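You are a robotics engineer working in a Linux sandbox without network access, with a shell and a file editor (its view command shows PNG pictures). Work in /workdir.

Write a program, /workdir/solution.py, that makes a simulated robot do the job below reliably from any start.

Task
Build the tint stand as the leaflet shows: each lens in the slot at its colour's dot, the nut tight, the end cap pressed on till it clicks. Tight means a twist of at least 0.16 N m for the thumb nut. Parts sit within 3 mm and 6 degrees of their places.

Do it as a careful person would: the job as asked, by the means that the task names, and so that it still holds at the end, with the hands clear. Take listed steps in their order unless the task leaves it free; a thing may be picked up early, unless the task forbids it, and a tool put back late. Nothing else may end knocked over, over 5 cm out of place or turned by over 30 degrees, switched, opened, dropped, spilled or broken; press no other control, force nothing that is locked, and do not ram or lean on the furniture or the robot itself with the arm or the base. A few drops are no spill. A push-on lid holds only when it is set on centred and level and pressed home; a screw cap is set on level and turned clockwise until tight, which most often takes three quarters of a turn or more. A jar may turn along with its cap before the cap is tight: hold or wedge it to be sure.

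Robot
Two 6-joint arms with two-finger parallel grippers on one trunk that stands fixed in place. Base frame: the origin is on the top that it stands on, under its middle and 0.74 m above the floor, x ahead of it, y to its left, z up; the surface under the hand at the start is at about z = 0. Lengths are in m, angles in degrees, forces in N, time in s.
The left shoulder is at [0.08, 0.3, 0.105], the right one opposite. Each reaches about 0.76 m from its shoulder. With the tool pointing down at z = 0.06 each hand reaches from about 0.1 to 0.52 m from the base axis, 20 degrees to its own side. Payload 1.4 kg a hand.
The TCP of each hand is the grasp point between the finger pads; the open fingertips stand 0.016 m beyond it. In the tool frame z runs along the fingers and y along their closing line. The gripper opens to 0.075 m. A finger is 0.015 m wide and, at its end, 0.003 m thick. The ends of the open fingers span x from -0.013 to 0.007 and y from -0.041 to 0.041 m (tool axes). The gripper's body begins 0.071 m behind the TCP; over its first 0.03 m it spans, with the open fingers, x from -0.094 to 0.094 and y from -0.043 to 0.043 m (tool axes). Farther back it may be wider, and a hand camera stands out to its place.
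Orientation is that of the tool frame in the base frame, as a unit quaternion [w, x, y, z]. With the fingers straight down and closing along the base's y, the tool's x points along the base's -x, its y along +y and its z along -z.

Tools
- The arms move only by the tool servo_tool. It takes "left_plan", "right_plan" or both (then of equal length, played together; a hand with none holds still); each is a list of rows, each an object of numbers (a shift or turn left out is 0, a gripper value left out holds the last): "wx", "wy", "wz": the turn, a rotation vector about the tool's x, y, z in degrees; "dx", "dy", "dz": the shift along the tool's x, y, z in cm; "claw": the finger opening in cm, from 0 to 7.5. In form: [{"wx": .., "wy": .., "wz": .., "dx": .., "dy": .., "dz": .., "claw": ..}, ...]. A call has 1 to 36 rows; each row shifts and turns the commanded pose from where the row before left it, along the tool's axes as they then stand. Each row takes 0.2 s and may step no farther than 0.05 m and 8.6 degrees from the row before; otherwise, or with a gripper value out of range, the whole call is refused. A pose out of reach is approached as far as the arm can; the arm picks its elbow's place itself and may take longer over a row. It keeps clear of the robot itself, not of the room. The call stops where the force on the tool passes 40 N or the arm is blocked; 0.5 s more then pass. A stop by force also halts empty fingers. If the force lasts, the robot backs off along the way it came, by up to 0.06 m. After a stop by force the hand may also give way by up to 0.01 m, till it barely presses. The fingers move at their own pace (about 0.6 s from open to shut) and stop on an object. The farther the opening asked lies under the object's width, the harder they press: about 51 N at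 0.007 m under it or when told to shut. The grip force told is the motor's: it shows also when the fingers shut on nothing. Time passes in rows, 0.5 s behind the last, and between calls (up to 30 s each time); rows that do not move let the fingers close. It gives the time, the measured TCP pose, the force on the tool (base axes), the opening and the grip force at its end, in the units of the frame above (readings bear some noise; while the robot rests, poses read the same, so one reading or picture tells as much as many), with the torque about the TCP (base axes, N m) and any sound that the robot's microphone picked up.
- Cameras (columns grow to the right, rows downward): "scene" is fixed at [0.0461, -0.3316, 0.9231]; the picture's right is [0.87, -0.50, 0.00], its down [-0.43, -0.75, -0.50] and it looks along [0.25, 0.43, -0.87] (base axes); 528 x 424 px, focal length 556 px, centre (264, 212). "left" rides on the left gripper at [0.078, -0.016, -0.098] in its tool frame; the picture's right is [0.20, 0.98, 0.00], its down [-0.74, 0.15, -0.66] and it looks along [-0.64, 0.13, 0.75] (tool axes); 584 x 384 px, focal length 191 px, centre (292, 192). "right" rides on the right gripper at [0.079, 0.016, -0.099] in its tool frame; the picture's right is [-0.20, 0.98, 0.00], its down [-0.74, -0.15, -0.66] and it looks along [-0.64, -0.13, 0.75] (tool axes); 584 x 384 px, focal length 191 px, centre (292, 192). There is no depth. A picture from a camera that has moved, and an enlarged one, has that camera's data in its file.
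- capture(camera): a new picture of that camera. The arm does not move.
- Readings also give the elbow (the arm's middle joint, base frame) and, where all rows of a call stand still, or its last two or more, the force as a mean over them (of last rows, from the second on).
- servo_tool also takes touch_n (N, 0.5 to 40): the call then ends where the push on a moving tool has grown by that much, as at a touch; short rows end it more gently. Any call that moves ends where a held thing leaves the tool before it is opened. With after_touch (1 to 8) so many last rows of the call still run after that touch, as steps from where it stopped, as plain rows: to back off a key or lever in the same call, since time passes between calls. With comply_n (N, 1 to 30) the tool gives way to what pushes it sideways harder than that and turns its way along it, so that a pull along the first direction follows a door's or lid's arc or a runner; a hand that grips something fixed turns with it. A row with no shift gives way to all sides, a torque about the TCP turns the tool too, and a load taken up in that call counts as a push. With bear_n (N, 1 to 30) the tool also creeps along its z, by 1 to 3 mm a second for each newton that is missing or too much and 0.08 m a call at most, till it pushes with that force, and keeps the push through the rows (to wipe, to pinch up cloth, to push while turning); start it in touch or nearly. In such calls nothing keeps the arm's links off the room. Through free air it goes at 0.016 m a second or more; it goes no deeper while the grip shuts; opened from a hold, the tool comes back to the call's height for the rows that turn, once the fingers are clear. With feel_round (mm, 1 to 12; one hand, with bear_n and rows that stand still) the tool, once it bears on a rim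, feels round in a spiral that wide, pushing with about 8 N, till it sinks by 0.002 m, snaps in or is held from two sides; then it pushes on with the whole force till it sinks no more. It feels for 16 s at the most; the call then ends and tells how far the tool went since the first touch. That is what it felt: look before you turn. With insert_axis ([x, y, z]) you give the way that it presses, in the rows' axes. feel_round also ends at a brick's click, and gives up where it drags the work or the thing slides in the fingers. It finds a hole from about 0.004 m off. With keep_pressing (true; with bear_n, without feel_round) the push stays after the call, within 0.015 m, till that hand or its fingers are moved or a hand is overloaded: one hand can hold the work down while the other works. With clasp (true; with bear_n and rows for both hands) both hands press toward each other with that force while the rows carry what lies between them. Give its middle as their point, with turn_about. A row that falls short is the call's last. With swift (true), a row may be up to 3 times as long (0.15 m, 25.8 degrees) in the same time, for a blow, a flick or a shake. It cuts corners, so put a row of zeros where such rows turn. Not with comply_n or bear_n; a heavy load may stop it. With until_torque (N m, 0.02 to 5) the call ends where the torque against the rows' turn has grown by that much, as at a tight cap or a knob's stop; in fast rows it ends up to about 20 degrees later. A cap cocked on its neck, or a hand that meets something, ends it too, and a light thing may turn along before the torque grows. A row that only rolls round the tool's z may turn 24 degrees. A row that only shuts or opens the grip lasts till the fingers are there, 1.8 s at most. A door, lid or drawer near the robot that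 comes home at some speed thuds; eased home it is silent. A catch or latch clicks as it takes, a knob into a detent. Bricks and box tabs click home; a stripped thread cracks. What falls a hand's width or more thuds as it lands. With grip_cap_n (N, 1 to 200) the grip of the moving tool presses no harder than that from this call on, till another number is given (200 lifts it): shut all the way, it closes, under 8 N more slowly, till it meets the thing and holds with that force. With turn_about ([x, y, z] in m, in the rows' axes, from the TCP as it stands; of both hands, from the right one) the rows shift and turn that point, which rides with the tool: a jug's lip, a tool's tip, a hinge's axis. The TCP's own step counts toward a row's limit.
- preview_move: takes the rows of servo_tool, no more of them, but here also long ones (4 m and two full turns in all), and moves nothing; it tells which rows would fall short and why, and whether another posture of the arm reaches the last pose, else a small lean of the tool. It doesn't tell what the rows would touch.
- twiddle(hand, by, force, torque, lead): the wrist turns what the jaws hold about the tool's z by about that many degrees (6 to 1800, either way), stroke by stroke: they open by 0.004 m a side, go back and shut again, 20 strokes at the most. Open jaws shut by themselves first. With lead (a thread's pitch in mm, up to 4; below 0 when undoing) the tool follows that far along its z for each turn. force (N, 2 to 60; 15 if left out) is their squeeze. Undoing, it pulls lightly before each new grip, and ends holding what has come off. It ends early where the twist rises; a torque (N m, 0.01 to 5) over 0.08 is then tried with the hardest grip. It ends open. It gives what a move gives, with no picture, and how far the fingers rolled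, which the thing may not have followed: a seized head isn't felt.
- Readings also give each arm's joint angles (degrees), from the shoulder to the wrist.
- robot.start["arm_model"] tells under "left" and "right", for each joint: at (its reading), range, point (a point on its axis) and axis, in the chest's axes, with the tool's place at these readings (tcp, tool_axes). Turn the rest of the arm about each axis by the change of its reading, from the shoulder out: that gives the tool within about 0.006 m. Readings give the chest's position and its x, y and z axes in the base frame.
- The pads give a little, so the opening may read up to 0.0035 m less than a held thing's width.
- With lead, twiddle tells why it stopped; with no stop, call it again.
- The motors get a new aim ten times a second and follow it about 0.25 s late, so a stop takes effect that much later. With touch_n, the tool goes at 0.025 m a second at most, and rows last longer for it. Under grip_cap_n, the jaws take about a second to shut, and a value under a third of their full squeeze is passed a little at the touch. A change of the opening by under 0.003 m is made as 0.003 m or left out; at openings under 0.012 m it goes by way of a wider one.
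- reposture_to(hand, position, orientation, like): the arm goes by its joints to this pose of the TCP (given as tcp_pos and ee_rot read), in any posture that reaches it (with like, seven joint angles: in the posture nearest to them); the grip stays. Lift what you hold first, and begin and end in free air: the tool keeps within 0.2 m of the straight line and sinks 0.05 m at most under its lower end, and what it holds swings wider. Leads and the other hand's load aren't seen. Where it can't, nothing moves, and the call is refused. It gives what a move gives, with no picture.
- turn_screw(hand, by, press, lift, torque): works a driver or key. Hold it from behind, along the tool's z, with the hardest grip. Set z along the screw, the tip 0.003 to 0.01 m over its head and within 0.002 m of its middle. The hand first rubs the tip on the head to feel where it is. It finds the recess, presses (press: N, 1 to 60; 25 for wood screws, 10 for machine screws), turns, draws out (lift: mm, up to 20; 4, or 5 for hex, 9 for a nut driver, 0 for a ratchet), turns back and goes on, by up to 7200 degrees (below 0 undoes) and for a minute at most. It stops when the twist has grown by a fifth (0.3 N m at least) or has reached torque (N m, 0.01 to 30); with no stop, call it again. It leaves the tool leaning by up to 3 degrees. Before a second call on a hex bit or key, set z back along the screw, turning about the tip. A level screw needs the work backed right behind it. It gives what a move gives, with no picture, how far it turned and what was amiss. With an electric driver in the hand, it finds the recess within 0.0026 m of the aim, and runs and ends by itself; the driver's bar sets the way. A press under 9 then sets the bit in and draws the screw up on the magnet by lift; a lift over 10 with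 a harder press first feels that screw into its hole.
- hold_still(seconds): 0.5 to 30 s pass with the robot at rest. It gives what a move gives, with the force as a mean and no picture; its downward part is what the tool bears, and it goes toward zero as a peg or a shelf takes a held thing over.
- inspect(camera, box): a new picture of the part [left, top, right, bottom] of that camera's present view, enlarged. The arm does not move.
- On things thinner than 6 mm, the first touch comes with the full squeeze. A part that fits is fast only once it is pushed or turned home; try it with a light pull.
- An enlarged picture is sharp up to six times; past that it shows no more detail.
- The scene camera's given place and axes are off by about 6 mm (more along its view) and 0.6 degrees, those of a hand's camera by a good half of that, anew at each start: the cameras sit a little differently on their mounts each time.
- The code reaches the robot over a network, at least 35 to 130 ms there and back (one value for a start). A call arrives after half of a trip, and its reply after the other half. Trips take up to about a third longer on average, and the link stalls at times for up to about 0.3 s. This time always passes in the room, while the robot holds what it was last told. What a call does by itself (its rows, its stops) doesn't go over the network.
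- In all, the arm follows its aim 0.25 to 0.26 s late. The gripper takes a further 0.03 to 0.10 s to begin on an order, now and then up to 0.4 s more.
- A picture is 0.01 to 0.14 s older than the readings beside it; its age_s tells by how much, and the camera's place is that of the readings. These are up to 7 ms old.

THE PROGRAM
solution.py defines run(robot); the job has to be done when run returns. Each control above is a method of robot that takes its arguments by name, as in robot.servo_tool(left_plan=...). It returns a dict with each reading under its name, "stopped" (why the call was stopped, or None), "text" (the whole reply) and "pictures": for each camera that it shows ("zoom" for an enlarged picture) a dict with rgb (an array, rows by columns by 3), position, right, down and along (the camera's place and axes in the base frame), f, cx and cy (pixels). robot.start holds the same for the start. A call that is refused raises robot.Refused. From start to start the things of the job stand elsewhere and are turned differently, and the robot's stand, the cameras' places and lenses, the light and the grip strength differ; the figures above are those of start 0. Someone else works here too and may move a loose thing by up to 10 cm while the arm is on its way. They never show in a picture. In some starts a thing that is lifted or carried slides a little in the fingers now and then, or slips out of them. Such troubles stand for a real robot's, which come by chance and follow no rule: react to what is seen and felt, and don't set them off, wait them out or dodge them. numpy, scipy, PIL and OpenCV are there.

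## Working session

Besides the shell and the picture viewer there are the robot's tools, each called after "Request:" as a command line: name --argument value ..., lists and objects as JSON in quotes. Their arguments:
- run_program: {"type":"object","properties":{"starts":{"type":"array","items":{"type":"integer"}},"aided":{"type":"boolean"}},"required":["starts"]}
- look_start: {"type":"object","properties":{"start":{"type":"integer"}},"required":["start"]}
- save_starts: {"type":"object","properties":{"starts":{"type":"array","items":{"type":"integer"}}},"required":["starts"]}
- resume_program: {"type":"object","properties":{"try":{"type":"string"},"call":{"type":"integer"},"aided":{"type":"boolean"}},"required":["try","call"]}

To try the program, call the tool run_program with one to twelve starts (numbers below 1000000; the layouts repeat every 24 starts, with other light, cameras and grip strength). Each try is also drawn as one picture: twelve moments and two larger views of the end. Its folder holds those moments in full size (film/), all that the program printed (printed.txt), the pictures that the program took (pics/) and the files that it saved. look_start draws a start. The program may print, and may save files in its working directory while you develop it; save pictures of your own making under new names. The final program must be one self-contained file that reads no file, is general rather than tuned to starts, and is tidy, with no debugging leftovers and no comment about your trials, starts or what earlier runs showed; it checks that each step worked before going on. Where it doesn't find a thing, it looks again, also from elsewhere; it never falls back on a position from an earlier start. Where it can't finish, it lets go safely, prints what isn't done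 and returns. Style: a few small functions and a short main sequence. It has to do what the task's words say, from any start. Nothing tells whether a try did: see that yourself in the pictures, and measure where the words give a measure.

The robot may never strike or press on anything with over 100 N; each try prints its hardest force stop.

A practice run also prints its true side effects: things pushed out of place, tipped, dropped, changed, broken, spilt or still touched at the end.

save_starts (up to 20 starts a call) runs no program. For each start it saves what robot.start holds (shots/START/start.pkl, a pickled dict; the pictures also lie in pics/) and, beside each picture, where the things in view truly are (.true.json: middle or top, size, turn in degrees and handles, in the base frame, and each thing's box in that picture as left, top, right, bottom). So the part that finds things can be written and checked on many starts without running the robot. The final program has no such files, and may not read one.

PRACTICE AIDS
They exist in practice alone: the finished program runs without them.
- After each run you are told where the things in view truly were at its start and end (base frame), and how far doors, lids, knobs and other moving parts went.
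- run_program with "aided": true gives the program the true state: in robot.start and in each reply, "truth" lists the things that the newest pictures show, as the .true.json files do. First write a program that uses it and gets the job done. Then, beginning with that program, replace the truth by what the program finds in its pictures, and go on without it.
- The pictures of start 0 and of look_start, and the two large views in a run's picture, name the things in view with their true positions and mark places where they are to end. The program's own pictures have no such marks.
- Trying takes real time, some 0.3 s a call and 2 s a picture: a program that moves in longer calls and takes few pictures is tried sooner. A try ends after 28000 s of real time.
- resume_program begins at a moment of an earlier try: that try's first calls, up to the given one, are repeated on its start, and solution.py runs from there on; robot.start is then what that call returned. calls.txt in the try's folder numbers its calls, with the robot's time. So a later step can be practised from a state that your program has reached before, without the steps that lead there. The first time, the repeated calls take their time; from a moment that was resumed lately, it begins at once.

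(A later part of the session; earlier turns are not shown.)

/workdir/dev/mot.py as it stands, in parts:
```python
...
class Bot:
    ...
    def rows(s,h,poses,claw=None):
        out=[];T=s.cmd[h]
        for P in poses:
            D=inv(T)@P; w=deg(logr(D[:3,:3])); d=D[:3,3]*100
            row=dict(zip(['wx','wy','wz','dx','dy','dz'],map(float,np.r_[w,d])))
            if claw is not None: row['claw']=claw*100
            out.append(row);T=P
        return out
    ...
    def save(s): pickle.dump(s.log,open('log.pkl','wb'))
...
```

```bash
cd /workdir && f() { grep -vE '^(time|left_|right_|chest|left joints|right joints|stops so)' $1 | awk -v a=$2 -v b=$3 '{ if (match($0,/^\[[0-9]+/)) n=substr($0,2,RLENGTH-1)+0; if (n>=a && n<=b) print }' | cut -c1-${4:-175}; }; f runs/060_start46/log.txt 646 725
```

```text
[646 1152s] SEATED 0.8341789834346023 [-0.0136 -0.0803  0.0111 -1.4416 -0.0518 -0.8805]
[646 1152s] DONE brown lens real 1824 [ 0.2274 -0.0196 -0.0001] 92.45535151939079
[646 1152s] lens choice 0 3 0 -4.6
[646 1152s] pick left brown lens
[649 1161s]   fit left rack 0.67 [ 0.1  0.1  0.   0.  -0.  -0. ] [0.3912 0.524  0.0003] 77
[649 1161s]   fit left rack 0.69 [ 1.3  0.4  0.   0.  -0.   0.3] [0.3913 0.5252 0.0003] 77
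[649 1161s]   fit left rack 0.72 [ 3.1  0.7  0.   0.  -0.   1. ] [0.3914 0.527  0.0002] 78
[650 1161s]   fit left brown lens 0.88 [-0.   0.  -0.  -0.1 -0.2  0.4] [0.3678 0.5294 0.0063] 77
[652 1164s]   fit left rack 0.74 [ 0.  0.  0.  0. -0. -0.] [0.3912 0.524  0.0003] 77
[653 1164s]   fit left brown lens 0.86 [0.  0.  0.  0.1 0.2 0. ] [0.3678 0.5294 0.0063] 77
[657 1169s]   fit left brown lens 0.81 [0.2 0.2 0.1 0.1 0.1 0.2] [0.3692 0.5303 0.0356] 77
[657 1169s] lens choice dips [(9.5, 7.5), (-9.5, 7.5)]
[660 1180s]   fit left small tier 0.94 [-0.1  0.2  0.   0.2  0.1 -0.1] [ 0.2276 -0.0196  0.0862] 92
[660 1180s]   fit left brown lens 0.8 [ 0.2  0.  -0.2 -0.   0.4 -0. ] [ 0.1991 -0.0203  0.1182] -88
[661 1180s]   fit right small tier 0.93 [-0.1 -0.  -0.   0.1  0.  -0. ] [ 0.2276 -0.0197  0.0862] 92
[661 1180s]   fit right brown lens 0.76 [-1.  -0.1  0.8  0.3 -1.2  0.1] [ 0.1989 -0.0196  0.1191] -88
[661 1180s] line up [-1.   2.4 12.   0.7 -0.5  0. ]
[664 1185s]   fit left small tier 0.84 [ 0.1 -0.1 -0.  -0.  -0.   0. ] [ 0.2277 -0.0196  0.0861] 92
[664 1185s]   fit left brown lens 0.8 [-0.  -0.  -0.  -0.1  0.  -0. ] [ 0.1976 -0.0194  0.1069] -87
[665 1185s]   fit right small tier 0.93 [-0.  0.  0.  0.  0.  0.] [ 0.2277 -0.0196  0.0861] 92
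[665 1185s]   fit right brown lens 0.66 [ 0.1 -0.1  0.   0.1 -0.2 -0. ] [ 0.1975 -0.0195  0.1069] -87
[665 1185s]   fit right brown lens 0.69 [-0.1 -0.9  0.1 -0.7 -0.3  5.2] [ 0.1967 -0.0194  0.1069] -82
[665 1185s]   fit right brown lens 0.91 [-3.9 -2.9  5.8 -1.4 -1.3  5.3] [ 0.1938 -0.0166  0.1129] -82
[665 1185s] line up [-3.1 -3.3  6.  -1.5 -1.4  5.6]
[670 1192s]   fit left small tier 0.82 [ 0.1  0.1 -0.   0.  -0.   0. ] [ 0.2276 -0.0196  0.0861] 92
[670 1192s]   fit left brown lens 0.75 [4.9 4.7 4.4 0.8 1.6 0.3] [ 0.2024 -0.026   0.1119] -87
[671 1192s]   fit right small tier 0.26 [-0. -0.  0.  0. -0. -0.] [ 0.2276 -0.0196  0.0861] 92
[671 1192s]   fit right small tier 0.9 [-0.2 -2.1  0.  -0.1 -0.   1.7] [ 0.2297 -0.0197  0.0861] 94
[671 1192s]   fit right brown lens 0.43 [ 0.9 -0.  -0.4 -0.1  0.   0.1] [ 0.2023 -0.0266  0.1114] -87
[671 1192s]   fit right brown lens 0.85 [ 0.3 -1.3  0.1 -2.8 -1.3  4. ] [ 0.201  -0.0262  0.1119] -83
[671 1192s] line up [ 5.9  0.3  6.2 -1.8 -0.1  3.1]
[676 1200s]   fit left small tier 0.77 [ 3.8  2.6 -0.1 -0.  -0.   0.1] [ 0.2279 -0.016   0.086 ] 94
[676 1200s]   fit left brown lens 0.88 [-0.1  2.8  0.1  0.3  0.4 -0.1] [ 0.204  -0.0232  0.1122] -86
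[677 1200s]   fit right small tier 0.24 [ 0.  -0.3  0.  -0.  -0.  -0. ] [ 0.2285 -0.016   0.086 ] 94
[677 1200s]   fit right small tier 0.89 [-0.5 -2.8  0.  -0.  -0.   0.2] [ 0.231  -0.0163  0.086 ] 94
[677 1200s]   fit right brown lens 0.43 [ 0.7 -0.4 -0.5 -0.2  1.5 -0.1] [ 0.2038 -0.0238  0.1115] -86
[677 1200s]   fit right brown lens 0.74 [-0.3 -1.9  0.5 -1.6 -0.7  3.4] [ 0.2021 -0.0231  0.1125] -83
[677 1200s]   fit right brown lens 0.76 [ 0.3 -5.  -1.3  0.1 -1.4  5.6] [ 0.1993 -0.0236  0.1102] -81
[677 1200s] line up [ 5.9 -0.2  6.9 -1.  -2.1  3.3]
[682 1214s] stop time: 1214.0
stopped in row 30 (left hand): the force on the tool passed its limit at 40 N (the readings are from after the stop); the commanded pose is now the measured one
[682 1214s] !! trouble the left arm was stopped: stopped in row 30 (left hand): the force on the tool passed its limit at 40 N (the readings are from after the stop); the comm
[682 1214s] recover
[683 1216s] park left
[684 1221s] park right
[685 1222s] check_stand
[686 1222s]   fit left small tier 0.87 [-1.3  3.4 -0.  -0.  -0.   0.9] [ 0.2291 -0.0179  0.086 ] 95
[686 1222s]   fit left large tier 0.87 [-0.5  1.  -0.1 -0.  -0.   0.9] [ 0.2285 -0.0186  0.0282] 95
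[686 1222s]   fit left stand 0.64 [-0.1  0.1 -0.  -0.   0.  -0.1] [ 0.228  -0.0185 -0.0001] 93
[686 1222s]   fit left stand 0.64 [-0.2  0.2 -0.  -0.   0.   0. ] [ 0.228  -0.0186 -0.0001] 93
[686 1222s]   fit left stand 0.7 [ 6.  0. -0. -0. -0. -0.] [ 0.2278 -0.0124 -0.0001] 93
[687 1222s]   fit right small tier 0.86 [-0.3 -2.9  0.  -0.   0.   0.2] [ 0.2315 -0.0185  0.0861] 95
[687 1222s]   fit right large tier 0.89 [-0.1  0.1 -0.   0.  -0.  -0. ] [ 0.2312 -0.0188  0.0281] 95
[687 1222s]   fit right stand 0.66 [-0.1 -0.1 -0.   0.   0.   0. ] [ 0.2311 -0.0187 -0.0001] 94
[687 1222s]   fit right stand 0.69 [-0.2 -0.3  0.   0.  -0.   0. ] [ 0.2313 -0.0188 -0.0001] 94
[687 1222s]   fit right stand 0.68 [-0.3 -0.5  0.   0.  -0.   0.1] [ 0.2315 -0.0189 -0.0001] 94
[687 1222s] survey
[687 1222s] lens choice dips [(-9.5, 7.5), (9.5, 7.5)]
[689 1228s]   fit left small tier 0.95 [ 0.2  1.2 -0.1 -0.3  0.   3.6] [ 0.2304 -0.0184  0.0861] 99
[689 1228s]   fit left brown lens 0.58 [ 1.6  1.1  2.5 -0.4  2.2 -1.4] [ 0.2016 -0.0195  0.1152] -86
[689 1228s]   fit left brown lens 0.85 [ 1.6  5.9  2.   2.4  0.5 -3.6] [ 0.2064 -0.0191  0.1151] -88
[690 1228s]   fit right small tier 0.89 [-0.1  0.2 -0.1 -0.1  0.1 -0.2] [ 0.2309 -0.0184  0.086 ] 99
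[690 1228s]   fit right brown lens 0.37 [ 0.8  0.9 -0.6 -0.9 -0.2  0.8] [ 0.2073 -0.0199  0.1147] -87
[690 1228s]   fit right brown lens 0.59 [ 0.5  0.2 -0.6 -4.2  0.4  1.3] [ 0.2066 -0.0196  0.1146] -87
[690 1228s]   fit right brown lens 0.72 [-0.3 -7.2  0.6  1.9 -0.6  5.6] [ 0.199  -0.0191  0.1144] -82
[690 1228s] line up [-5.2 -0.6  9.1  2.3 -0.5 -1.2]
[695 1237s]   fit left small tier 0.4 [ 0.1  0.3 -0.  -0.  -0.  -0. ] [ 0.2306 -0.0184  0.086 ] 99
[695 1237s]   fit left small tier 0.89 [ 1.4  1.9 -0.   0.  -0.1  1.2] [ 0.2288 -0.0173  0.086 ] 100
[695 1237s]   fit left brown lens 0.47 [-5.5  2.9 -4.4 -0.2 -0.9 -0.8] [ 0.2061 -0.0288  0.1088] -83
[695 1237s]   fit left brown lens 0.75 [ 2.   6.9 -0.3 -1.7  0.2 -4.7] [ 0.2103 -0.0347  0.1148] -87
[695 1237s]   fit left brown lens 0.84 [ 3.3  3.2  0.1  1.2  1.6 -8.9] [ 0.2068 -0.0365  0.1149] -91
[696 1237s]   fit right small tier 0.9 [-0.7 -0.8 -0.   0.   0.  -0.3] [ 0.2296 -0.0179  0.086 ] 100
[696 1237s]   fit right brown lens 0.37 [ 7.6  0.9 -6.1 -0.3  8.1  0.5] [ 0.2094 -0.0446  0.1108] -89
[696 1237s]   fit right brown lens 0.74 [-0.3 -1.4  0.7 -0.1 -0.9  7. ] [ 0.206  -0.0357  0.1156] -84
[696 1237s]   fit right brown lens 0.76 [-0.7 -2.9  1.  -0.  -0.8  7.7] [ 0.2045 -0.0353  0.1156] -84
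[696 1237s] line up [12.6  4.4  6.7  1.4 -2.6 -3.6]
[701 1245s]   fit left small tier 0.24 [-0.3  0.6  0.   0.   0.   0. ] [ 0.2292 -0.0183  0.086 ] 100
[701 1245s]   fit left small tier 0.89 [ 2.   2.7 -0.   0.   0.  -6.1] [ 0.2267 -0.0163  0.086 ] 94
[701 1245s]   fit left brown lens 0.39 [ 3.   1.3  1.6 -0.1 -0.5 -0.3] [ 0.2048 -0.0333  0.1171] -81
[701 1245s]   fit left brown lens 0.89 [ 0.8  5.5  1.8 -0.1  2.5 -3.5] [ 0.2084 -0.0303  0.1174] -84
[702 1245s]   fit right small tier 0.72 [-0.5 -2.6  0.  -0.   0.  -1.9] [ 0.229  -0.0168  0.086 ] 92
[702 1245s]   fit right brown lens 0.41 [-1.1 -1.8  0.5  0.9  1.2 -0.4] [ 0.2089 -0.0313  0.1176] -85
[702 1245s]   fit right brown lens 0.82 [-1.6 -3.6  2.2 -2.  -1.6 -0.5] [ 0.2068 -0.0308  0.1189] -85
[702 1245s] line up [12.8  8.6  9.4 -0.5 -2.4  3.5]
[707 1254s]   fit left small tier 0.17 [-0.1  0.1 -0.   0.  -0.   0. ] [ 0.2289 -0.0169  0.086 ] 92
[707 1254s]   fit left small tier 0.88 [ 1.3  3.7 -0.   0.  -0.  -2.5] [ 0.2252 -0.0157  0.086 ] 89
[707 1254s]   fit left brown lens 0.83 [ 0.   2.2 -0.3  0.5 -0.9 -0.1] [ 0.2057 -0.0276  0.1171] -89
[708 1254s]   fit right small tier 0.19 [ 0.1 -0.1 -0.   0.  -0.  -0.1] [ 0.2248 -0.0157  0.086 ] 89
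[708 1254s]   fit right small tier 0.92 [-0.  -4.5 -0.  -0.   0.  -0.9] [ 0.2293 -0.0158  0.086 ] 88
[708 1254s]   fit right brown lens 0.37 [ 0.5 -0.6 -0.1 -0.1 -0.1  0. ] [ 0.2055 -0.0279  0.1173] -89
[708 1254s]   fit right brown lens 0.78 [-0.7 -0.9  0.9  3.6 -0.5  4.7] [ 0.2051 -0.0265  0.1179] -84
[708 1254s] line up [10.9  6.4  9.   5.1 -3.6  8.1]
[709 1256s] stop time: 1256.1
stopped in row 5 (left hand): the arm was blocked; the commanded pose is now the measured one
[709 1256s] !! trouble the left arm was stopped: stopped in row 5 (left hand): the arm was blocked; the commanded pose is now the measured one
[709 1256s] recover
[710 1258s] park left
[711 1263s] park right
[712 1264s] check_stand
[713 1264s]   fit left small tier 0.7 [-2.3  0.2  0.  -0.  -0.  -0. ] [ 0.2299 -0.0181  0.086 ] 88
[713 1264s]   fit left large tier 0.89 [-0.4 -0.5 -0.  -0.1 -0.  -1.3] [ 0.2304 -0.0186  0.0281] 94
[713 1264s]   fit left stand 0.68 [-0.1  0.1  0.  -0.   0.  -0.4] [ 0.2301 -0.0187 -0.0001] 92
[713 1264s]   fit left stand 0.67 [-0.2  0.2 -0.   0.   0.  -0. ] [ 0.23   -0.0188 -0.0001] 92
[713 1264s]   fit left stand 0.68 [ 6.5  0.4 -0.   0.  -0.   0. ] [ 0.2295 -0.0121 -0.0001] 92
[714 1264s]   fit right small tier 0.67 [ 0.1 -1.4  0.   0.  -0.   0.2] [ 0.2318 -0.0186  0.086 ] 88
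[714 1264s]   fit right small tier 0.85 [ 0.5 -2.5 -0.   0.  -0.   6.5] [ 0.2329 -0.0182  0.086 ] 94
[714 1264s]   fit right large tier 0.89 [-0.5  1.1 -0.   0.  -0.  -0.4] [ 0.2318 -0.0188  0.0281] 93
[714 1264s]   fit right stand 0.67 [-0.1  0.  -0.  -0.   0.  -0. ] [ 0.2316 -0.0189 -0.0001] 92
[714 1264s]   fit right stand 0.67 [-0.1  0.1 -0.  -0.  -0.   0. ] [ 0.2316 -0.0189 -0.0001] 92
[714 1264s]   fit right stand 0.67 [-0.3  0.1 -0.  -0.  -0.   0. ] [ 0.2315 -0.019  -0.0001] 92
[714 1264s] survey
[714 1264s] hand_over brown lens
[714 1264s] handing left 0.042 [ 0.0033 -0.01    0.0237 -1.0681  0.3422  1.1657] [-30.0727 -13.8312 113.884    1.0756 -43.6859  21.2766] -1.9396749893052903
[716 1273s]   fit left brown lens 0.46 [ 3.   1.7  0.9 -0.2 -1.9 -0.5] [ 0.3268 -0.0189  0.2637] -30
[716 1273s]   fit left brown lens 0.91 [-0.1  1.7  1.3 -2.1  1.8 -5. ] [ 0.3243 -0.0172  0.2628] -36
[716 1273s] pick right brown lens
[719 1279s]   fit right brown lens 0.35 [-7.5  0.8 -0.6  0.4 -0.7 -0.5] [ 0.3192 -0.0132  0.259 ] -36
[719 1279s]   fit right brown lens 0.37 [-6.9  0.6 -1.5  0.5 -1.1 -1. ] [ 0.3194 -0.0143  0.2587] -36
[719 1279s]   fit right brown lens 0.53 [-9.8  0.8 -8.5  0.5  3.9 -9. ] [ 0.3162 -0.0176  0.2527] -46
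[719 1279s] !! trouble the brown lens is not where it was
[719 1279s] recover
[720 1281s] park left
[721 1286s] park right
[722 1290s] check_stand
[723 1290s]   fit left small tier 0.9 [-0.3  3.2  0.   0.1 -0.   1.3] [ 0.2291 -0.0192  0.086 ] 97
[723 1290s]   fit left large tier 0.88 [-0.5 -0.2 -0.  -0.   0.  -0.3] [ 0.2292 -0.0198  0.0281] 93
[723 1290s]   fit left stand 0.71 [-0.   0.1 -0.  -0.   0.  -0.4] [ 0.229  -0.0199 -0.0001] 91
[724 1290s]   fit right small tier 0.9 [-0.4  0.1 -0.   0.  -0.   0.1] [ 0.2292 -0.0203  0.086 ] 97
[724 1290s]   fit right large tier 0.9 [-0.4  0.3 -0.  -0.  -0.  -0.1] [ 0.2288 -0.0207  0.0281] 93
[724 1290s]   fit right stand 0.69 [-0.1  0.1 -0.  -0.   0.  -0. ] [ 0.2285 -0.0208 -0.0001] 91
[724 1290s]   fit right stand 0.72 [-0.   0.3 -0.  -0.  -0.   0. ] [ 0.2284 -0.0208 -0.0001] 91
[724 1290s]   fit right stand 0.71 [-0.2  0.4 -0.  -0.  -0.   0. ] [ 0.2282 -0.021  -0.0001] 91
[724 1290s] survey
[724 1290s] lens choice dips [(9.5, 7.5), (-9.5, 3)]
```

View /workdir/runs/060_start46/film.png

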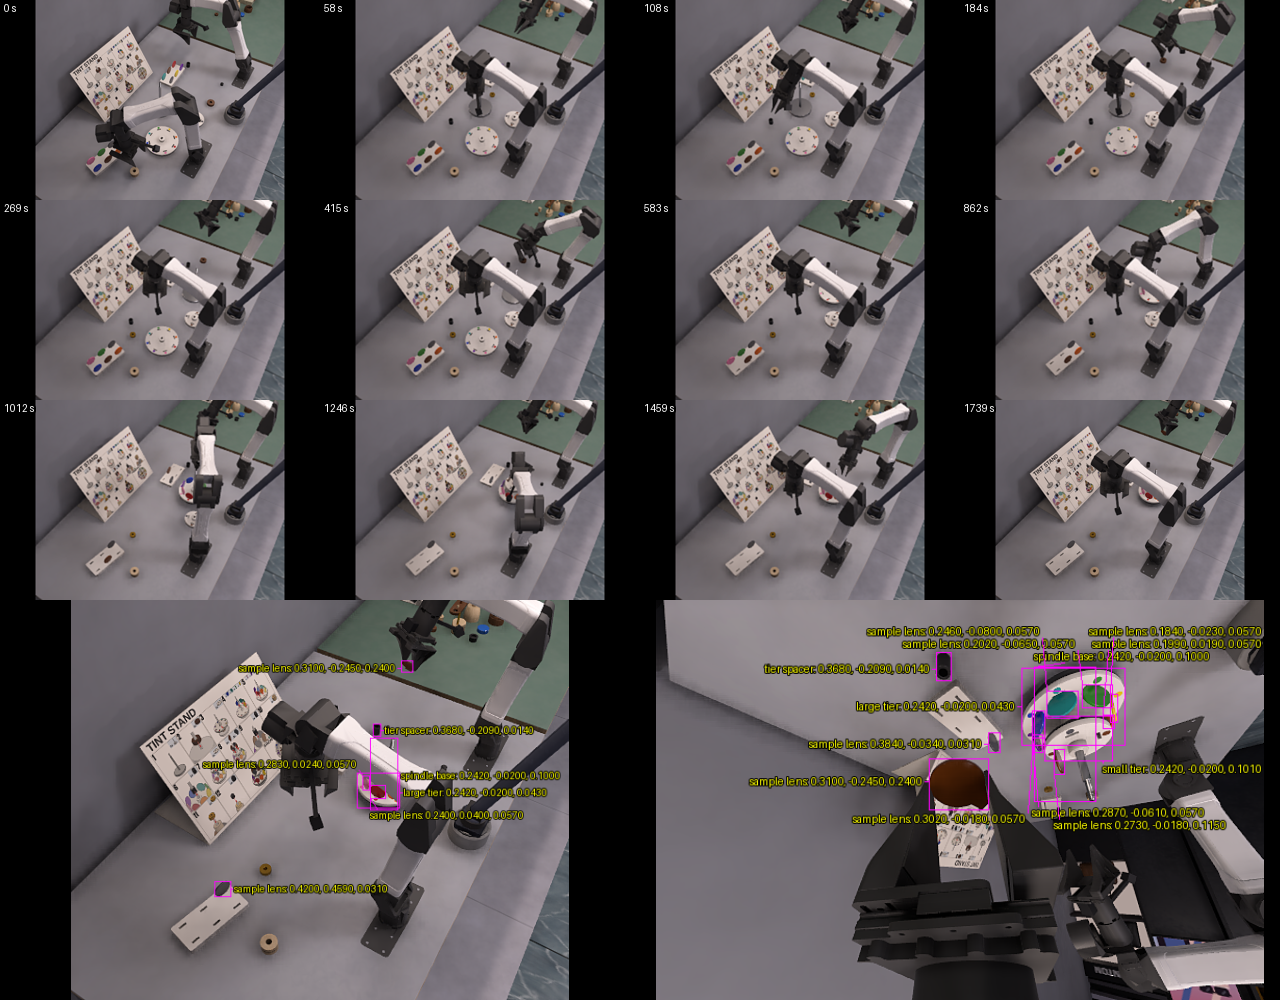

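```bash
cd /workdir && grep -A22 'stop time: 1214.0' runs/060_start46/log.txt | grep -vE '^right_|chest' | cut -c1-200; grep -A22 'stop time: 1256.1' runs/060_start46/log.txt | grep -vE '^right_|chest'| cut -c1-200; echo ----37; grep -A22 'stop time: 1294' runs/060_start37/log.txt | grep -vE '^left_|chest'| cut -c1-200; ls runs/060_start46/film; ls runs/060_start46/pics | awk -F_ '$1>=660 && $1<=712' | grep png | tr '\n' ' '
```

```text
[682 1214s] stop time: 1214.0
left_tcp_pos: [0.2099, -0.0393, 0.1619]
left_ee_rot: [0.31, 0.731, 0.563, -0.23]
left_wrist_force: [-2.0, 9.0, 13.4]
left_ft_torque: [0.26, 0.06, -0.02]
left_grip_width: 0.0031
left_finger_force: 52.1
left_joint angles: [61.5, -7.8, 0.0, 112.2, 33.7, 70.8, -35.9]
left_elbow: [0.052, 0.3139, 0.3669]
left joints allow a turn about the tool's z of: [80.0, -160.0]
stops so far: 1, the hardest at 40 N
stopped in row 30 (left hand): the force on the tool passed its limit at 40 N (the readings are from after the stop); the commanded pose is now the measured one
[682 1214s] !! trouble the left arm was stopped: stopped in row 30 (left hand): the force on the tool passed its limit at 40 N (the readings are from after the stop); the commanded pose is now the mea
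[709 1256s] stop time: 1256.1
left_tcp_pos: [0.2061, -0.0318, 0.1624]
left_ee_rot: [0.365, 0.736, 0.506, -0.262]
left_wrist_force: [1.5, 4.5, 10.5]
left_ft_torque: [0.21, -0.09, -0.02]
left_grip_width: 0.0031
left_finger_force: 51.7
left_joint angles: [59.1, -14.8, 0.0, 122.4, 23.7, 64.7, -40.3]
left_elbow: [0.035, 0.3411, 0.3599]
left joints allow a turn about the tool's z of: [80.0, -160.0]
stops so far: 2, the hardest at 40 N
stopped in row 5 (left hand): the arm was blocked; the commanded pose is now the measured one
[709 1256s] !! trouble the left arm was stopped: stopped in row 5 (left hand): the arm was blocked; the commanded pose is now the measured one
----37
00_0s.png
01_58s.png
02_108s.png
03_184s.png
04_269s.png
05_415s.png
06_583s.png
07_862s.png
08_1012s.png
09_1246s.png
10_1459s.png
11_1739s.png
660_zoom.png 661_zoom.png 663_zoom.png 664_zoom.png 667_zoom.png 668_zoom.png 670_zoom.png 671_zoom.png 675_zoom.png 677_zoom.png 678_zoom.png 684_zoom.png 685_zoom.png 691_zoom.png 692_zoom.png 694_zoom.png 695_zoom.png 698_zoom.png 699_zoom.png 703_zoom.png 704_zoom.png 706_zoom.png 707_zoom.png 711_zoom.png 
```

```bash
cd /workdir && f() { grep -vE '^(time|left_|right_|chest|left joints|right joints|stops so)' $1 | awk -v a=$2 -v b=$3 '{ if (match($0,/^\[[0-9]+/)) n=substr($0,2,RLENGTH-1)+0; if (n>=a && n<=b) print }' | cut -c1-${4:-175}; }; f runs/060_start37/log.txt 715 752 | grep -vE 'fit .* (rack|stand)'; echo; f runs/060_start46/log.txt 724 950 140 | grep -vE '  fit|survey|park'
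```

```text
[715 1240s]   fit right small tier 0.93 [ 0.3  0.  -0.   0.  -0.1  0.2] [0.2419 0.0003 0.0867] 178
[715 1240s]   fit right grey lens 0.78 [-0.1 -0.1  0.   0.   0.5  0.1] [ 0.2103 -0.0023  0.1158] 88
[716 1240s]   fit left small tier 0.98 [-0.1  0.   0.1 -0.1  0.  -0. ] [0.242  0.0002 0.0868] 178
[716 1240s]   fit left grey lens 0.69 [-2.6  0.3  1.1 -0.2 -0.9 -0.1] [ 0.2099 -0.0047  0.1173] 88
[716 1240s]   fit left grey lens 0.7 [-1.4  0.1  0.9 -0.4 -1.  -0.3] [ 0.2101 -0.0035  0.1169] 88
[716 1240s]   fit left grey lens 0.77 [-5.1  3.2  7.3  1.1 -1.8 -7.2] [ 0.2063 -0.006   0.1234] 81
[716 1240s] line up [-5.2  1.1  9.4  0.2 -0.2 -0.1]
[718 1244s]   fit right small tier 0.96 [-0.   0.1  0.   0.  -0.   0.1] [0.242  0.0002 0.0868] 178
[718 1244s]   fit right grey lens 0.77 [-0.1  0.  -0.   0.   0.1  0. ] [ 0.2126 -0.0009  0.1071] 88
[719 1244s]   fit left small tier 0.99 [-0.   0.   0.  -0.   0.  -0.1] [0.2421 0.0002 0.0868] 178
[719 1244s]   fit left grey lens 0.67 [ 0.1 -0.  -0.   0.1 -0.1 -0.1] [ 0.2126 -0.0008  0.1071] 88
[719 1244s]   fit left grey lens 0.68 [ 0.   0.  -0.1  0.2 -0.4 -0.1] [ 0.2126 -0.0009  0.107 ] 88
[719 1244s]   fit left grey lens 0.83 [-3.   2.9  5.9  1.3 -2.5 -7. ] [ 0.2089 -0.0028  0.113 ] 81
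[719 1244s] line up [-2.6  2.7  5.6  1.4 -2.5 -7. ]
[724 1251s]   fit right small tier 0.95 [-0.1  0.  -0.   0.   0.  -0. ] [0.2421 0.0002 0.0868] 178
[724 1251s]   fit right grey lens 0.65 [-2.9 -3.4 -3.3 -0.1 -2.9  0.5] [ 0.2166 -0.0028  0.1067] 89
[724 1251s]   fit right grey lens 0.84 [-0.6 -3.8 -1.2  2.4 -0.6 -1.7] [ 0.2168 -0.0002  0.1084] 87
[725 1251s]   fit left small tier 0.77 [-0.  -0.   0.  -0.   0.1 -0.1] [0.2422 0.0002 0.0868] 178
[725 1251s]   fit left grey lens 0.52 [-0.1  0.   1.   0.5 -4.2 -0.5] [ 0.2165 -0.0015  0.1102] 86
[725 1251s]   fit left grey lens 0.63 [-2.4  0.   2.6  2.4 -2.5 -0.9] [ 0.2162 -0.0035  0.112 ] 86
[725 1251s]   fit left grey lens 0.79 [-0.7  7.9  2.1  0.6 -1.  -4.3] [ 0.2086 -0.0016  0.1106] 82
[725 1251s] line up [-1.1  3.3  3.5  3.1 -1.9 -6. ]
[730 1259s]   fit right small tier 0.6 [ 0.  0.  0.  0. -0. -0.] [0.2421 0.0002 0.0868] 178
[730 1259s]   fit right small tier 0.9 [ 0.1  1.1  0.   0.  -0.  -5.2] [ 0.242  -0.0009  0.0868] 173
[730 1259s]   fit right grey lens 0.77 [ 7.  -6.7  6.5 -0.2  1.8  1. ] [0.2186 0.0115 0.1155] 89
[731 1259s]   fit left small tier 0.21 [-1.4  0.4 -0.  -0.  -0.   0. ] [ 0.2424 -0.0015  0.0868] 173
[731 1259s]   fit left small tier 0.9 [-4.  -1.3  0.   0.   0.  -0.6] [ 0.2451 -0.0002  0.0868] 172
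[731 1259s]   fit left grey lens 0.4 [-1.8 -1.3  0.1  0.1  0.1  0.1] [0.2206 0.0103 0.1159] 89
[731 1259s]   fit left grey lens 0.49 [-2.5 -2.1  1.2  4.8 -1.6 -1.7] [0.2213 0.0099 0.1172] 88
[731 1259s]   fit left grey lens 0.41 [ 1.3 -3.7 -1.9  6.3  0.8 -2. ] [0.2234 0.0131 0.1137] 87
[731 1259s] line up [ 9.5 -3.8  9.2 -1.5 -0.5  6.8]
[738 1277s]   fit left small tier 0.96 [ 0.  -0.   0.   0.5  0.2  0. ] [ 0.2451 -0.0001  0.0868] 172
[738 1277s]   fit left grey lens 0.48 [-4.  -1.5  5.9 -1.  -2.2  1.2] [0.2196 0.0066 0.1085] 84
[738 1277s]   fit left grey lens 0.71 [-2.2 -1.6  3.7 -2.9 -1.2  2.4] [0.2199 0.0084 0.1065] 85
[738 1277s]   fit left grey lens 0.81 [-2.1 -3.3  4.1 -8.3 -0.9  0.2] [0.2217 0.0083 0.1069] 83
[739 1277s]   fit right small tier 0.28 [-0.6 -0.3  0.1 -0.  -0.   0.1] [0.2455 0.0002 0.0869] 172
[739 1277s]   fit right small tier 0.32 [-0.8  0.3 -0.  -0.   0.   0.6] [ 0.2457 -0.0004  0.0868] 173
[739 1277s]   fit right small tier 0.35 [-2.   1.7 -0.   0.   0.1  5.4] [ 0.2467 -0.0019  0.0868] 178
[739 1277s]   fit right grey lens 0.55 [5.7 0.1 4.4 0.3 0.9 0.5] [0.2216 0.0138 0.1116] 83
[739 1277s]   fit right grey lens 0.52 [3.9 0.4 4.3 0.1 3.2 1.4] [0.2211 0.012  0.1113] 84
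[739 1277s]   fit right grey lens 0.42 [ 1.7  9.4  7.5 10.9  2.9  6.2] [0.2114 0.011  0.1129] 89
[739 1277s] PECK (9.5, 7.5) [10.5605 -6.0593 20.7432 -8.8916 -3.3964  0.542 ] [-1.5, -6.6, 26.9]
[741 1280s]   fit right small tier 0.34 [-0.3 -0.3 -0.1 -0.  -0.   0. ] [ 0.2452 -0.      0.0868] 172
[741 1280s]   fit right small tier 0.37 [-1.1 -0.8 -0.   0.1  0.   1.3] [0.246  0.0004 0.0868] 174
[741 1280s]   fit right small tier 0.94 [ 5.1  3.1 -0.1  0.3  0.2  4.7] [ 0.2394 -0.0026  0.0868] 177
[741 1280s]   fit right grey lens 0.58 [ 0.1 -0.1 -0.1  0.1 -0.   0.6] [0.2225 0.0148 0.1226] 83
[741 1280s]   fit right grey lens 0.55 [ 0.3  0.  -0.3  0.4  0.1  1.3] [0.2224 0.015  0.1224] 84
[741 1280s]   fit right grey lens 0.5 [ -5.6   3.3 -19.4   1.4  -7.7   2. ] [0.2191 0.0103 0.103 ] 85
[742 1280s]   fit left small tier 0.96 [-3.8 -0.7  0.  -0.2  0.3  1.4] [ 0.2433 -0.0022  0.0868] 178
[742 1280s]   fit left grey lens 0.39 [-0.5 -0.6  0.2 -0.5  0.2 -0.5] [0.2263 0.0147 0.123 ] 84
[742 1280s]   fit left grey lens 0.79 [ 0.1  1.8 -0.5  4.7  1.1  4.9] [0.224  0.0155 0.1222] 89
[742 1280s] line up [ 16.5 -11.8  11.2  10.8   6.7   1.2]
[747 1289s]   fit right small tier 0.12 [ 1.7 -0.5 -0.1 -0.  -0.  -0.2] [ 0.2415 -0.0017  0.0867] 178
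[747 1289s]   fit right small tier 0.17 [ 3.   1.3 -0.2 -0.  -0.   0. ] [ 0.2402 -0.0034  0.0867] 178
[747 1289s]   fit right small tier 0.23 [-7.4  5.4 -0.2 -0.1  0.   0.5] [ 0.2504 -0.0078  0.0867] 179
[747 1289s]   fit right grey lens 0.51 [-2.1  4.7  0.1  0.3  1.9 -0.3] [0.2107 0.0049 0.1136] 88
[747 1289s]   fit right grey lens 0.55 [-1.2  4.9 -0.8 -1.6  0.8  0.3] [0.2106 0.006  0.1129] 89
[747 1289s]   fit right grey lens 0.81 [-1.7 11.3  1.5 11.2 -0.8  0.5] [0.2039 0.0054 0.114 ] 90
[748 1289s]   fit left small tier 0.94 [-0.   0.   0.  -0.1  0.  -0.1] [ 0.2432 -0.0023  0.0868] 178
[748 1289s]   fit left grey lens 0.28 [ 0.7 -2.4 -1.5  0.5  2.5 -0.5] [0.2063 0.0064 0.1125] 89
[748 1289s]   fit left grey lens 0.59 [-5.2 -3.8  3.3 -8.1 -5.1 -2.4] [ 0.2078 -0.0004  0.116 ] 87
[748 1289s]   fit left grey lens 0.77 [ -3.6  -8.4   1.6 -16.9   0.2  -9. ] [0.2123 0.0016 0.1145] 81
[748 1289s] line up [ 1.2 -0.2  7.2 -6.8 -1.1 -7.8]
[750 1294s] stop time: 1293.6
stopped in row 5 (right hand): the force on the tool passed its limit at 40 N (the readings are from after the stop); the commanded pose is now the measured one
[750 1294s] !! trouble the right arm was stopped: stopped in row 5 (right hand): the force on the tool passed its limit at 40 N (the readings are from after the stop); the com
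[750 1294s] recover
[751 1296s] park left
[752 1297s] park right

[724 1290s] lens choice dips [(9.5, 7.5), (-9.5, 3)]
[727 1296s] line up [-10.5 -10.3  11.6  -6.7   0.2  -3.4]
[733 1304s] line up [10.1 -4.   7.9 -0.4 -0.4 10.6]
[739 1312s] line up [ 1.8  5.9  4.3  0.9 -0.5 16. ]
[745 1320s] line up [ -0.8  13.4  -6.7   2.5  -0.2 -18.9]
[752 1337s] PECK (9.5, 7.5) [-16.9813 -10.4362   5.8891  -2.0319  -1.7287  -2.3946] [-1.3, 5.7, 15.4]
[755 1341s] line up [-5.9  1.6  2.  -1.9  8.5 -4.6]
[760 1347s] line up [-2.8  2.3  1.9  0.6 -0.3 -3.5]
[764 1351s] line up [-2.2  1.3  0.6 -1.2  1.1 -5.1]
[768 1361s] PECK (-9.5, 3) [14.6262  0.3399  3.5473 -1.4698 -0.9997 -4.6868] [-2.4, 2.3, 8.8]
[771 1364s] line up [ 9.8  0.7  1.9 -8.1 -5.1 11. ]
[777 1372s] line up [-6.9 -5.   1.9  2.  -4.7 11.7]
[781 1377s] line up [ 1.1  2.1  1.2 -1.4  0.6 -1.9]
[785 1386s] PECK (9.5, 7.5) [  4.1822  -0.6334  12.7758   2.2348 -10.2604 -12.6951] [-3.9, 1.2, 12.7]
[788 1390s] line up [-6.3 -7.6  0.5 -2.8 10.9 -1.1]
[794 1397s] line up [-0.7 -1.8 -0.1 -6.6  0.4 -6.4]
[800 1410s] PECK (-9.5, 3) [ 1.5841  7.5977  5.3983  7.4597 -5.1685  4.645 ] [-5.7, 7.2, 17.0]
[803 1413s] line up [  2.3 -12.2  -2.4 -10.2  -6.4  10. ]
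[809 1421s] line up [ -1.2  -2.8   0.5 -17.5   0.1  -2.7]
[815 1434s] PECK (9.5, 7.5) [ 6.9829  6.0228  2.2783 18.3365 -4.0978 -5.2598] [-1.4, -0.2, 7.7]
[815 1434s] square -3.5782564144457
[818 1437s] square -4.352672842798708
[821 1439s] square -4.141561345845806
[829 1450s] SEATED 0.8537339573132122 [  0.0445   5.9805   1.3245  23.8783  -0.6107 -17.4551]
[829 1450s] !! trouble the brown lens does not sit right
[829 1450s] recover
[831 1453s] check_stand
[833 1453s] lens choice 1 0 5 -2.8
[833 1453s] pick right brown lens
[845 1470s] !! trouble missed the brown lens
[845 1470s] recover
[849 1479s] check_stand
[851 1479s] find_lens brown lens
[883 1587s] spot [0.125 0.055 0.005] 70.59687929440727
[883 1587s] examine brown lens
[890 1602s] searched 0.71515554 [0.1234 0.0542 0.0035]
[891 1608s] pick_anyhow brown lens
[891 1608s] anyhow [np.float64(-0.8), np.float64(-inf), np.float64(-3.1), np.float64(-inf)] [ 0.      0.01    0.0228  0.7486  0.7486 -1.438 
[891 1608s] pick left brown lens
[899 1620s] stop time: 1619.9
stopped in row 5 (left hand): the force on the tool passed its limit at 50 N (the readings are from after the stop); the commanded pose is n
[899 1620s] !! trouble the left arm was stopped: stopped in row 5 (left hand): the force on the tool passed its limit at 50 N (the readings 
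[899 1620s] recover
[904 1646s] check_stand
[906 1646s] pick_anyhow brown lens
[906 1646s] anyhow [np.float64(-2.7), np.float64(-inf), np.float64(-1.6), np.float64(-inf)] [ 0.0014  0.0115  0.0281  0.729  -1.76    1.76  
[906 1646s] pick right brown lens
[919 1671s] !! trouble the brown lens does not sit right in the hand
[919 1671s] recover
[922 1681s] check_stand
[924 1681s] hand_over brown lens
[924 1681s] handing right 0.004 [-0.0067  0.      0.05    0.      2.5307  0.    ] [ 38.5641  -4.8605  95.2979  44.5324  39.2202 -91.1157] 17
[926 1689s] !! trouble the brown lens does not sit right in the hand
[926 1689s] recover
[929 1700s] check_stand
[931 1700s] hand_over brown lens
[931 1700s] handing right 0.004 [-0.0106  0.      0.0471  0.      2.1991  0.    ] [ 25.665   14.769   97.2801  31.7942  66.5328 -67.7721] 16
[933 1708s] !! trouble the brown lens does not sit right in the hand
[934 1710s] put_aside right
```

```bash
cd /workdir && ls runs/060_start37/pics | awk -F_ '$1>=712 && $1<=726' | grep png | tr '\n' ' '; python3 -c "
from PIL import Image
import numpy as np,glob
fs=['runs/060_start46/pics/%s_zoom.png'%n for n in (660,661,663,664)]
g=sorted(f for f in glob.glob('runs/060_start37/pics/7*_zoom.png') if 713<=int(f.split('/')[-1][:3])<=720)[:4]
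print(g)
ims=[np.array(Image.open(f).convert('RGB').resize((480,316))) for f in fs+g]
Image.fromarray(np.vstack([np.hstack(ims[:4]),np.hstack(ims[4:])])).save('/tmp/w.png')"
python3 - <<'EOF'
import re,glob
# all cases where the third hypothesis of a held lens won
for f in sorted(glob.glob('/workdir/runs/0[56][056]_*/log.txt')):
    L=[l for l in open(f)]; i=0; rows=[]
    for i,l in enumerate(L):
        m=re.match(r'\[(\d+) \d+s\]\s+fit (\w+) (\w+ lens) ([\d.]+) \[(.*?)\] \[(.*?)\]',l)
        if m: rows.append((int(m[1]),m[2],m[3],float(m[4]),[float(x) for x in m[5].split()],[float(x) for x in m[6].split()]))
    k=0
    while k<len(rows):
        g=[r for r in rows[k:k+3] if r[:3]==rows[k][:3]]; k+=len(g)
        if len(g)==3:
            q=[r[3]-.07*j for j,r in enumerate(g)]
            if max(q)==q[2] and q[2]>.45 and g[0][3]>0.55: print(f[14:25],g[0][:3],[r[3] for r in g],g[2][4],'z',g[2][5][2])
EOF
```

```text
714_zoom.png 715_zoom.png 717_zoom.png 718_zoom.png 720_zoom.png 721_zoom.png 724_zoom.png 725_zoom.png ['runs/060_start37/pics/714_zoom.png', 'runs/060_start37/pics/715_zoom.png', 'runs/060_start37/pics/717_zoom.png', 'runs/060_start37/pics/718_zoom.png']
056_start16 (353, 'left', 'purple lens') [0.67, 0.75, 0.83] [-0.5, -0.3, -0.4, -0.3, -1.2, 0.6] z 0.0549
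056_start16 (673, 'right', 'brown lens') [0.69, 0.68, 0.95] [1.1, -5.4, 0.7, -5.4, 0.6, -5.4] z 0.1062
056_start18 (754, 'left', 'grey lens') [0.58, 0.72, 0.88] [1.7, 2.5, 0.9, -1.0, 1.1, -6.5] z 0.0919
056_start18 (764, 'left', 'grey lens') [0.62, 0.74, 0.89] [-3.1, 0.3, 5.2, -1.5, -2.3, 1.8] z 0.0967
056_start18 (825, 'right', 'grey lens') [0.69, 0.69, 0.87] [2.8, -4.4, 5.0, -3.0, 1.5, -7.6] z 0.0366
056_start19 (803, 'left', 'grey lens') [0.63, 0.75, 0.86] [-3.2, 0.4, -0.8, 3.1, 5.6, 4.6] z 0.1073
056_start20 (371, 'right', 'green lens') [0.62, 0.71, 0.78] [-0.2, 0.4, -1.1, 0.3, -1.1, -0.4] z 0.0483
060_start36 (550, 'right', 'brown lens') [0.65, 0.67, 0.83] [-2.8, 3.1, 8.2, 0.1, -1.1, -7.4] z 0.1261
060_start37 (719, 'left', 'grey lens') [0.67, 0.68, 0.83] [-3.0, 2.9, 5.9, 1.3, -2.5, -7.0] z 0.113
060_start37 (820, 'left', 'grey lens') [0.58, 0.57, 0.74] [1.9, 8.1, -0.7, 3.8, -2.0, -6.9] z 0.1067
060_start37 (885, 'right', 'grey lens') [0.57, 0.74, 0.84] [-2.0, -1.1, 2.9, 4.6, 0.1, -9.0] z 0.1116
060_start37 (897, 'right', 'grey lens') [0.56, 0.56, 0.85] [-6.1, -0.9, -4.8, 8.8, 1.4, -7.0] z 0.1018
060_start37 (915, 'right', 'grey lens') [0.57, 0.61, 0.75] [0.3, -0.8, -0.8, -3.9, -1.2, 8.9] z 0.1059
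060_start37 (961, 'right', 'grey lens') [0.67, 0.76, 0.83] [-1.2, -0.8, -0.9, 5.2, 2.6, -8.1] z 0.1067
060_start38 (317, 'right', 'blue lens') [0.58, 0.65, 0.75] [-0.7, -0.5, -0.4, -0.1, -0.1, -0.0] z 0.0477
060_start40 (241, 'right', 'blue lens') [0.59, 0.7, 0.79] [-0.5, 0.9, -0.4, 0.5, -0.3, -0.5] z 0.0312
060_start40 (654, 'right', 'grey lens') [0.66, 0.65, 0.81] [2.2, -3.3, 7.9, 0.9, 0.5, -9.0] z 0.1247
060_start40 (676, 'right', 'grey lens') [0.67, 0.73, 0.82] [-0.3, -4.2, 2.4, 3.6, -0.1, -4.5] z 0.1054
060_start42 (783, 'right', 'grey lens') [0.68, 0.68, 0.83] [1.6, -2.7, 9.2, -0.2, 0.6, -6.8] z 0.0407
060_start46 (665, 'right', 'brown lens') [0.66, 0.69, 0.91] [-3.9, -2.9, 5.8, -1.4, -1.3, 5.3] z 0.1129
060_start46 (776, 'left', 'brown lens') [0.65, 0.67, 0.79] [-0.9, 3.6, 0.5, 1.2, -0.5, 8.4] z 0.1065
060_start46 (777, 'right', 'brown lens') [0.57, 0.58, 0.86] [-4.2, -3.2, 5.4, 3.0, -2.3, 11.7] z 0.1084
060_start46 (784, 'left', 'brown lens') [0.64, 0.72, 0.82] [-1.0, 5.6, 0.1, 3.8, -1.3, -0.6] z 0.101
060_start46 (799, 'left', 'brown lens') [0.56, 0.74, 0.84] [-4.4, 4.5, -4.2, 7.7, -2.7, 5.4] z 0.0951
```

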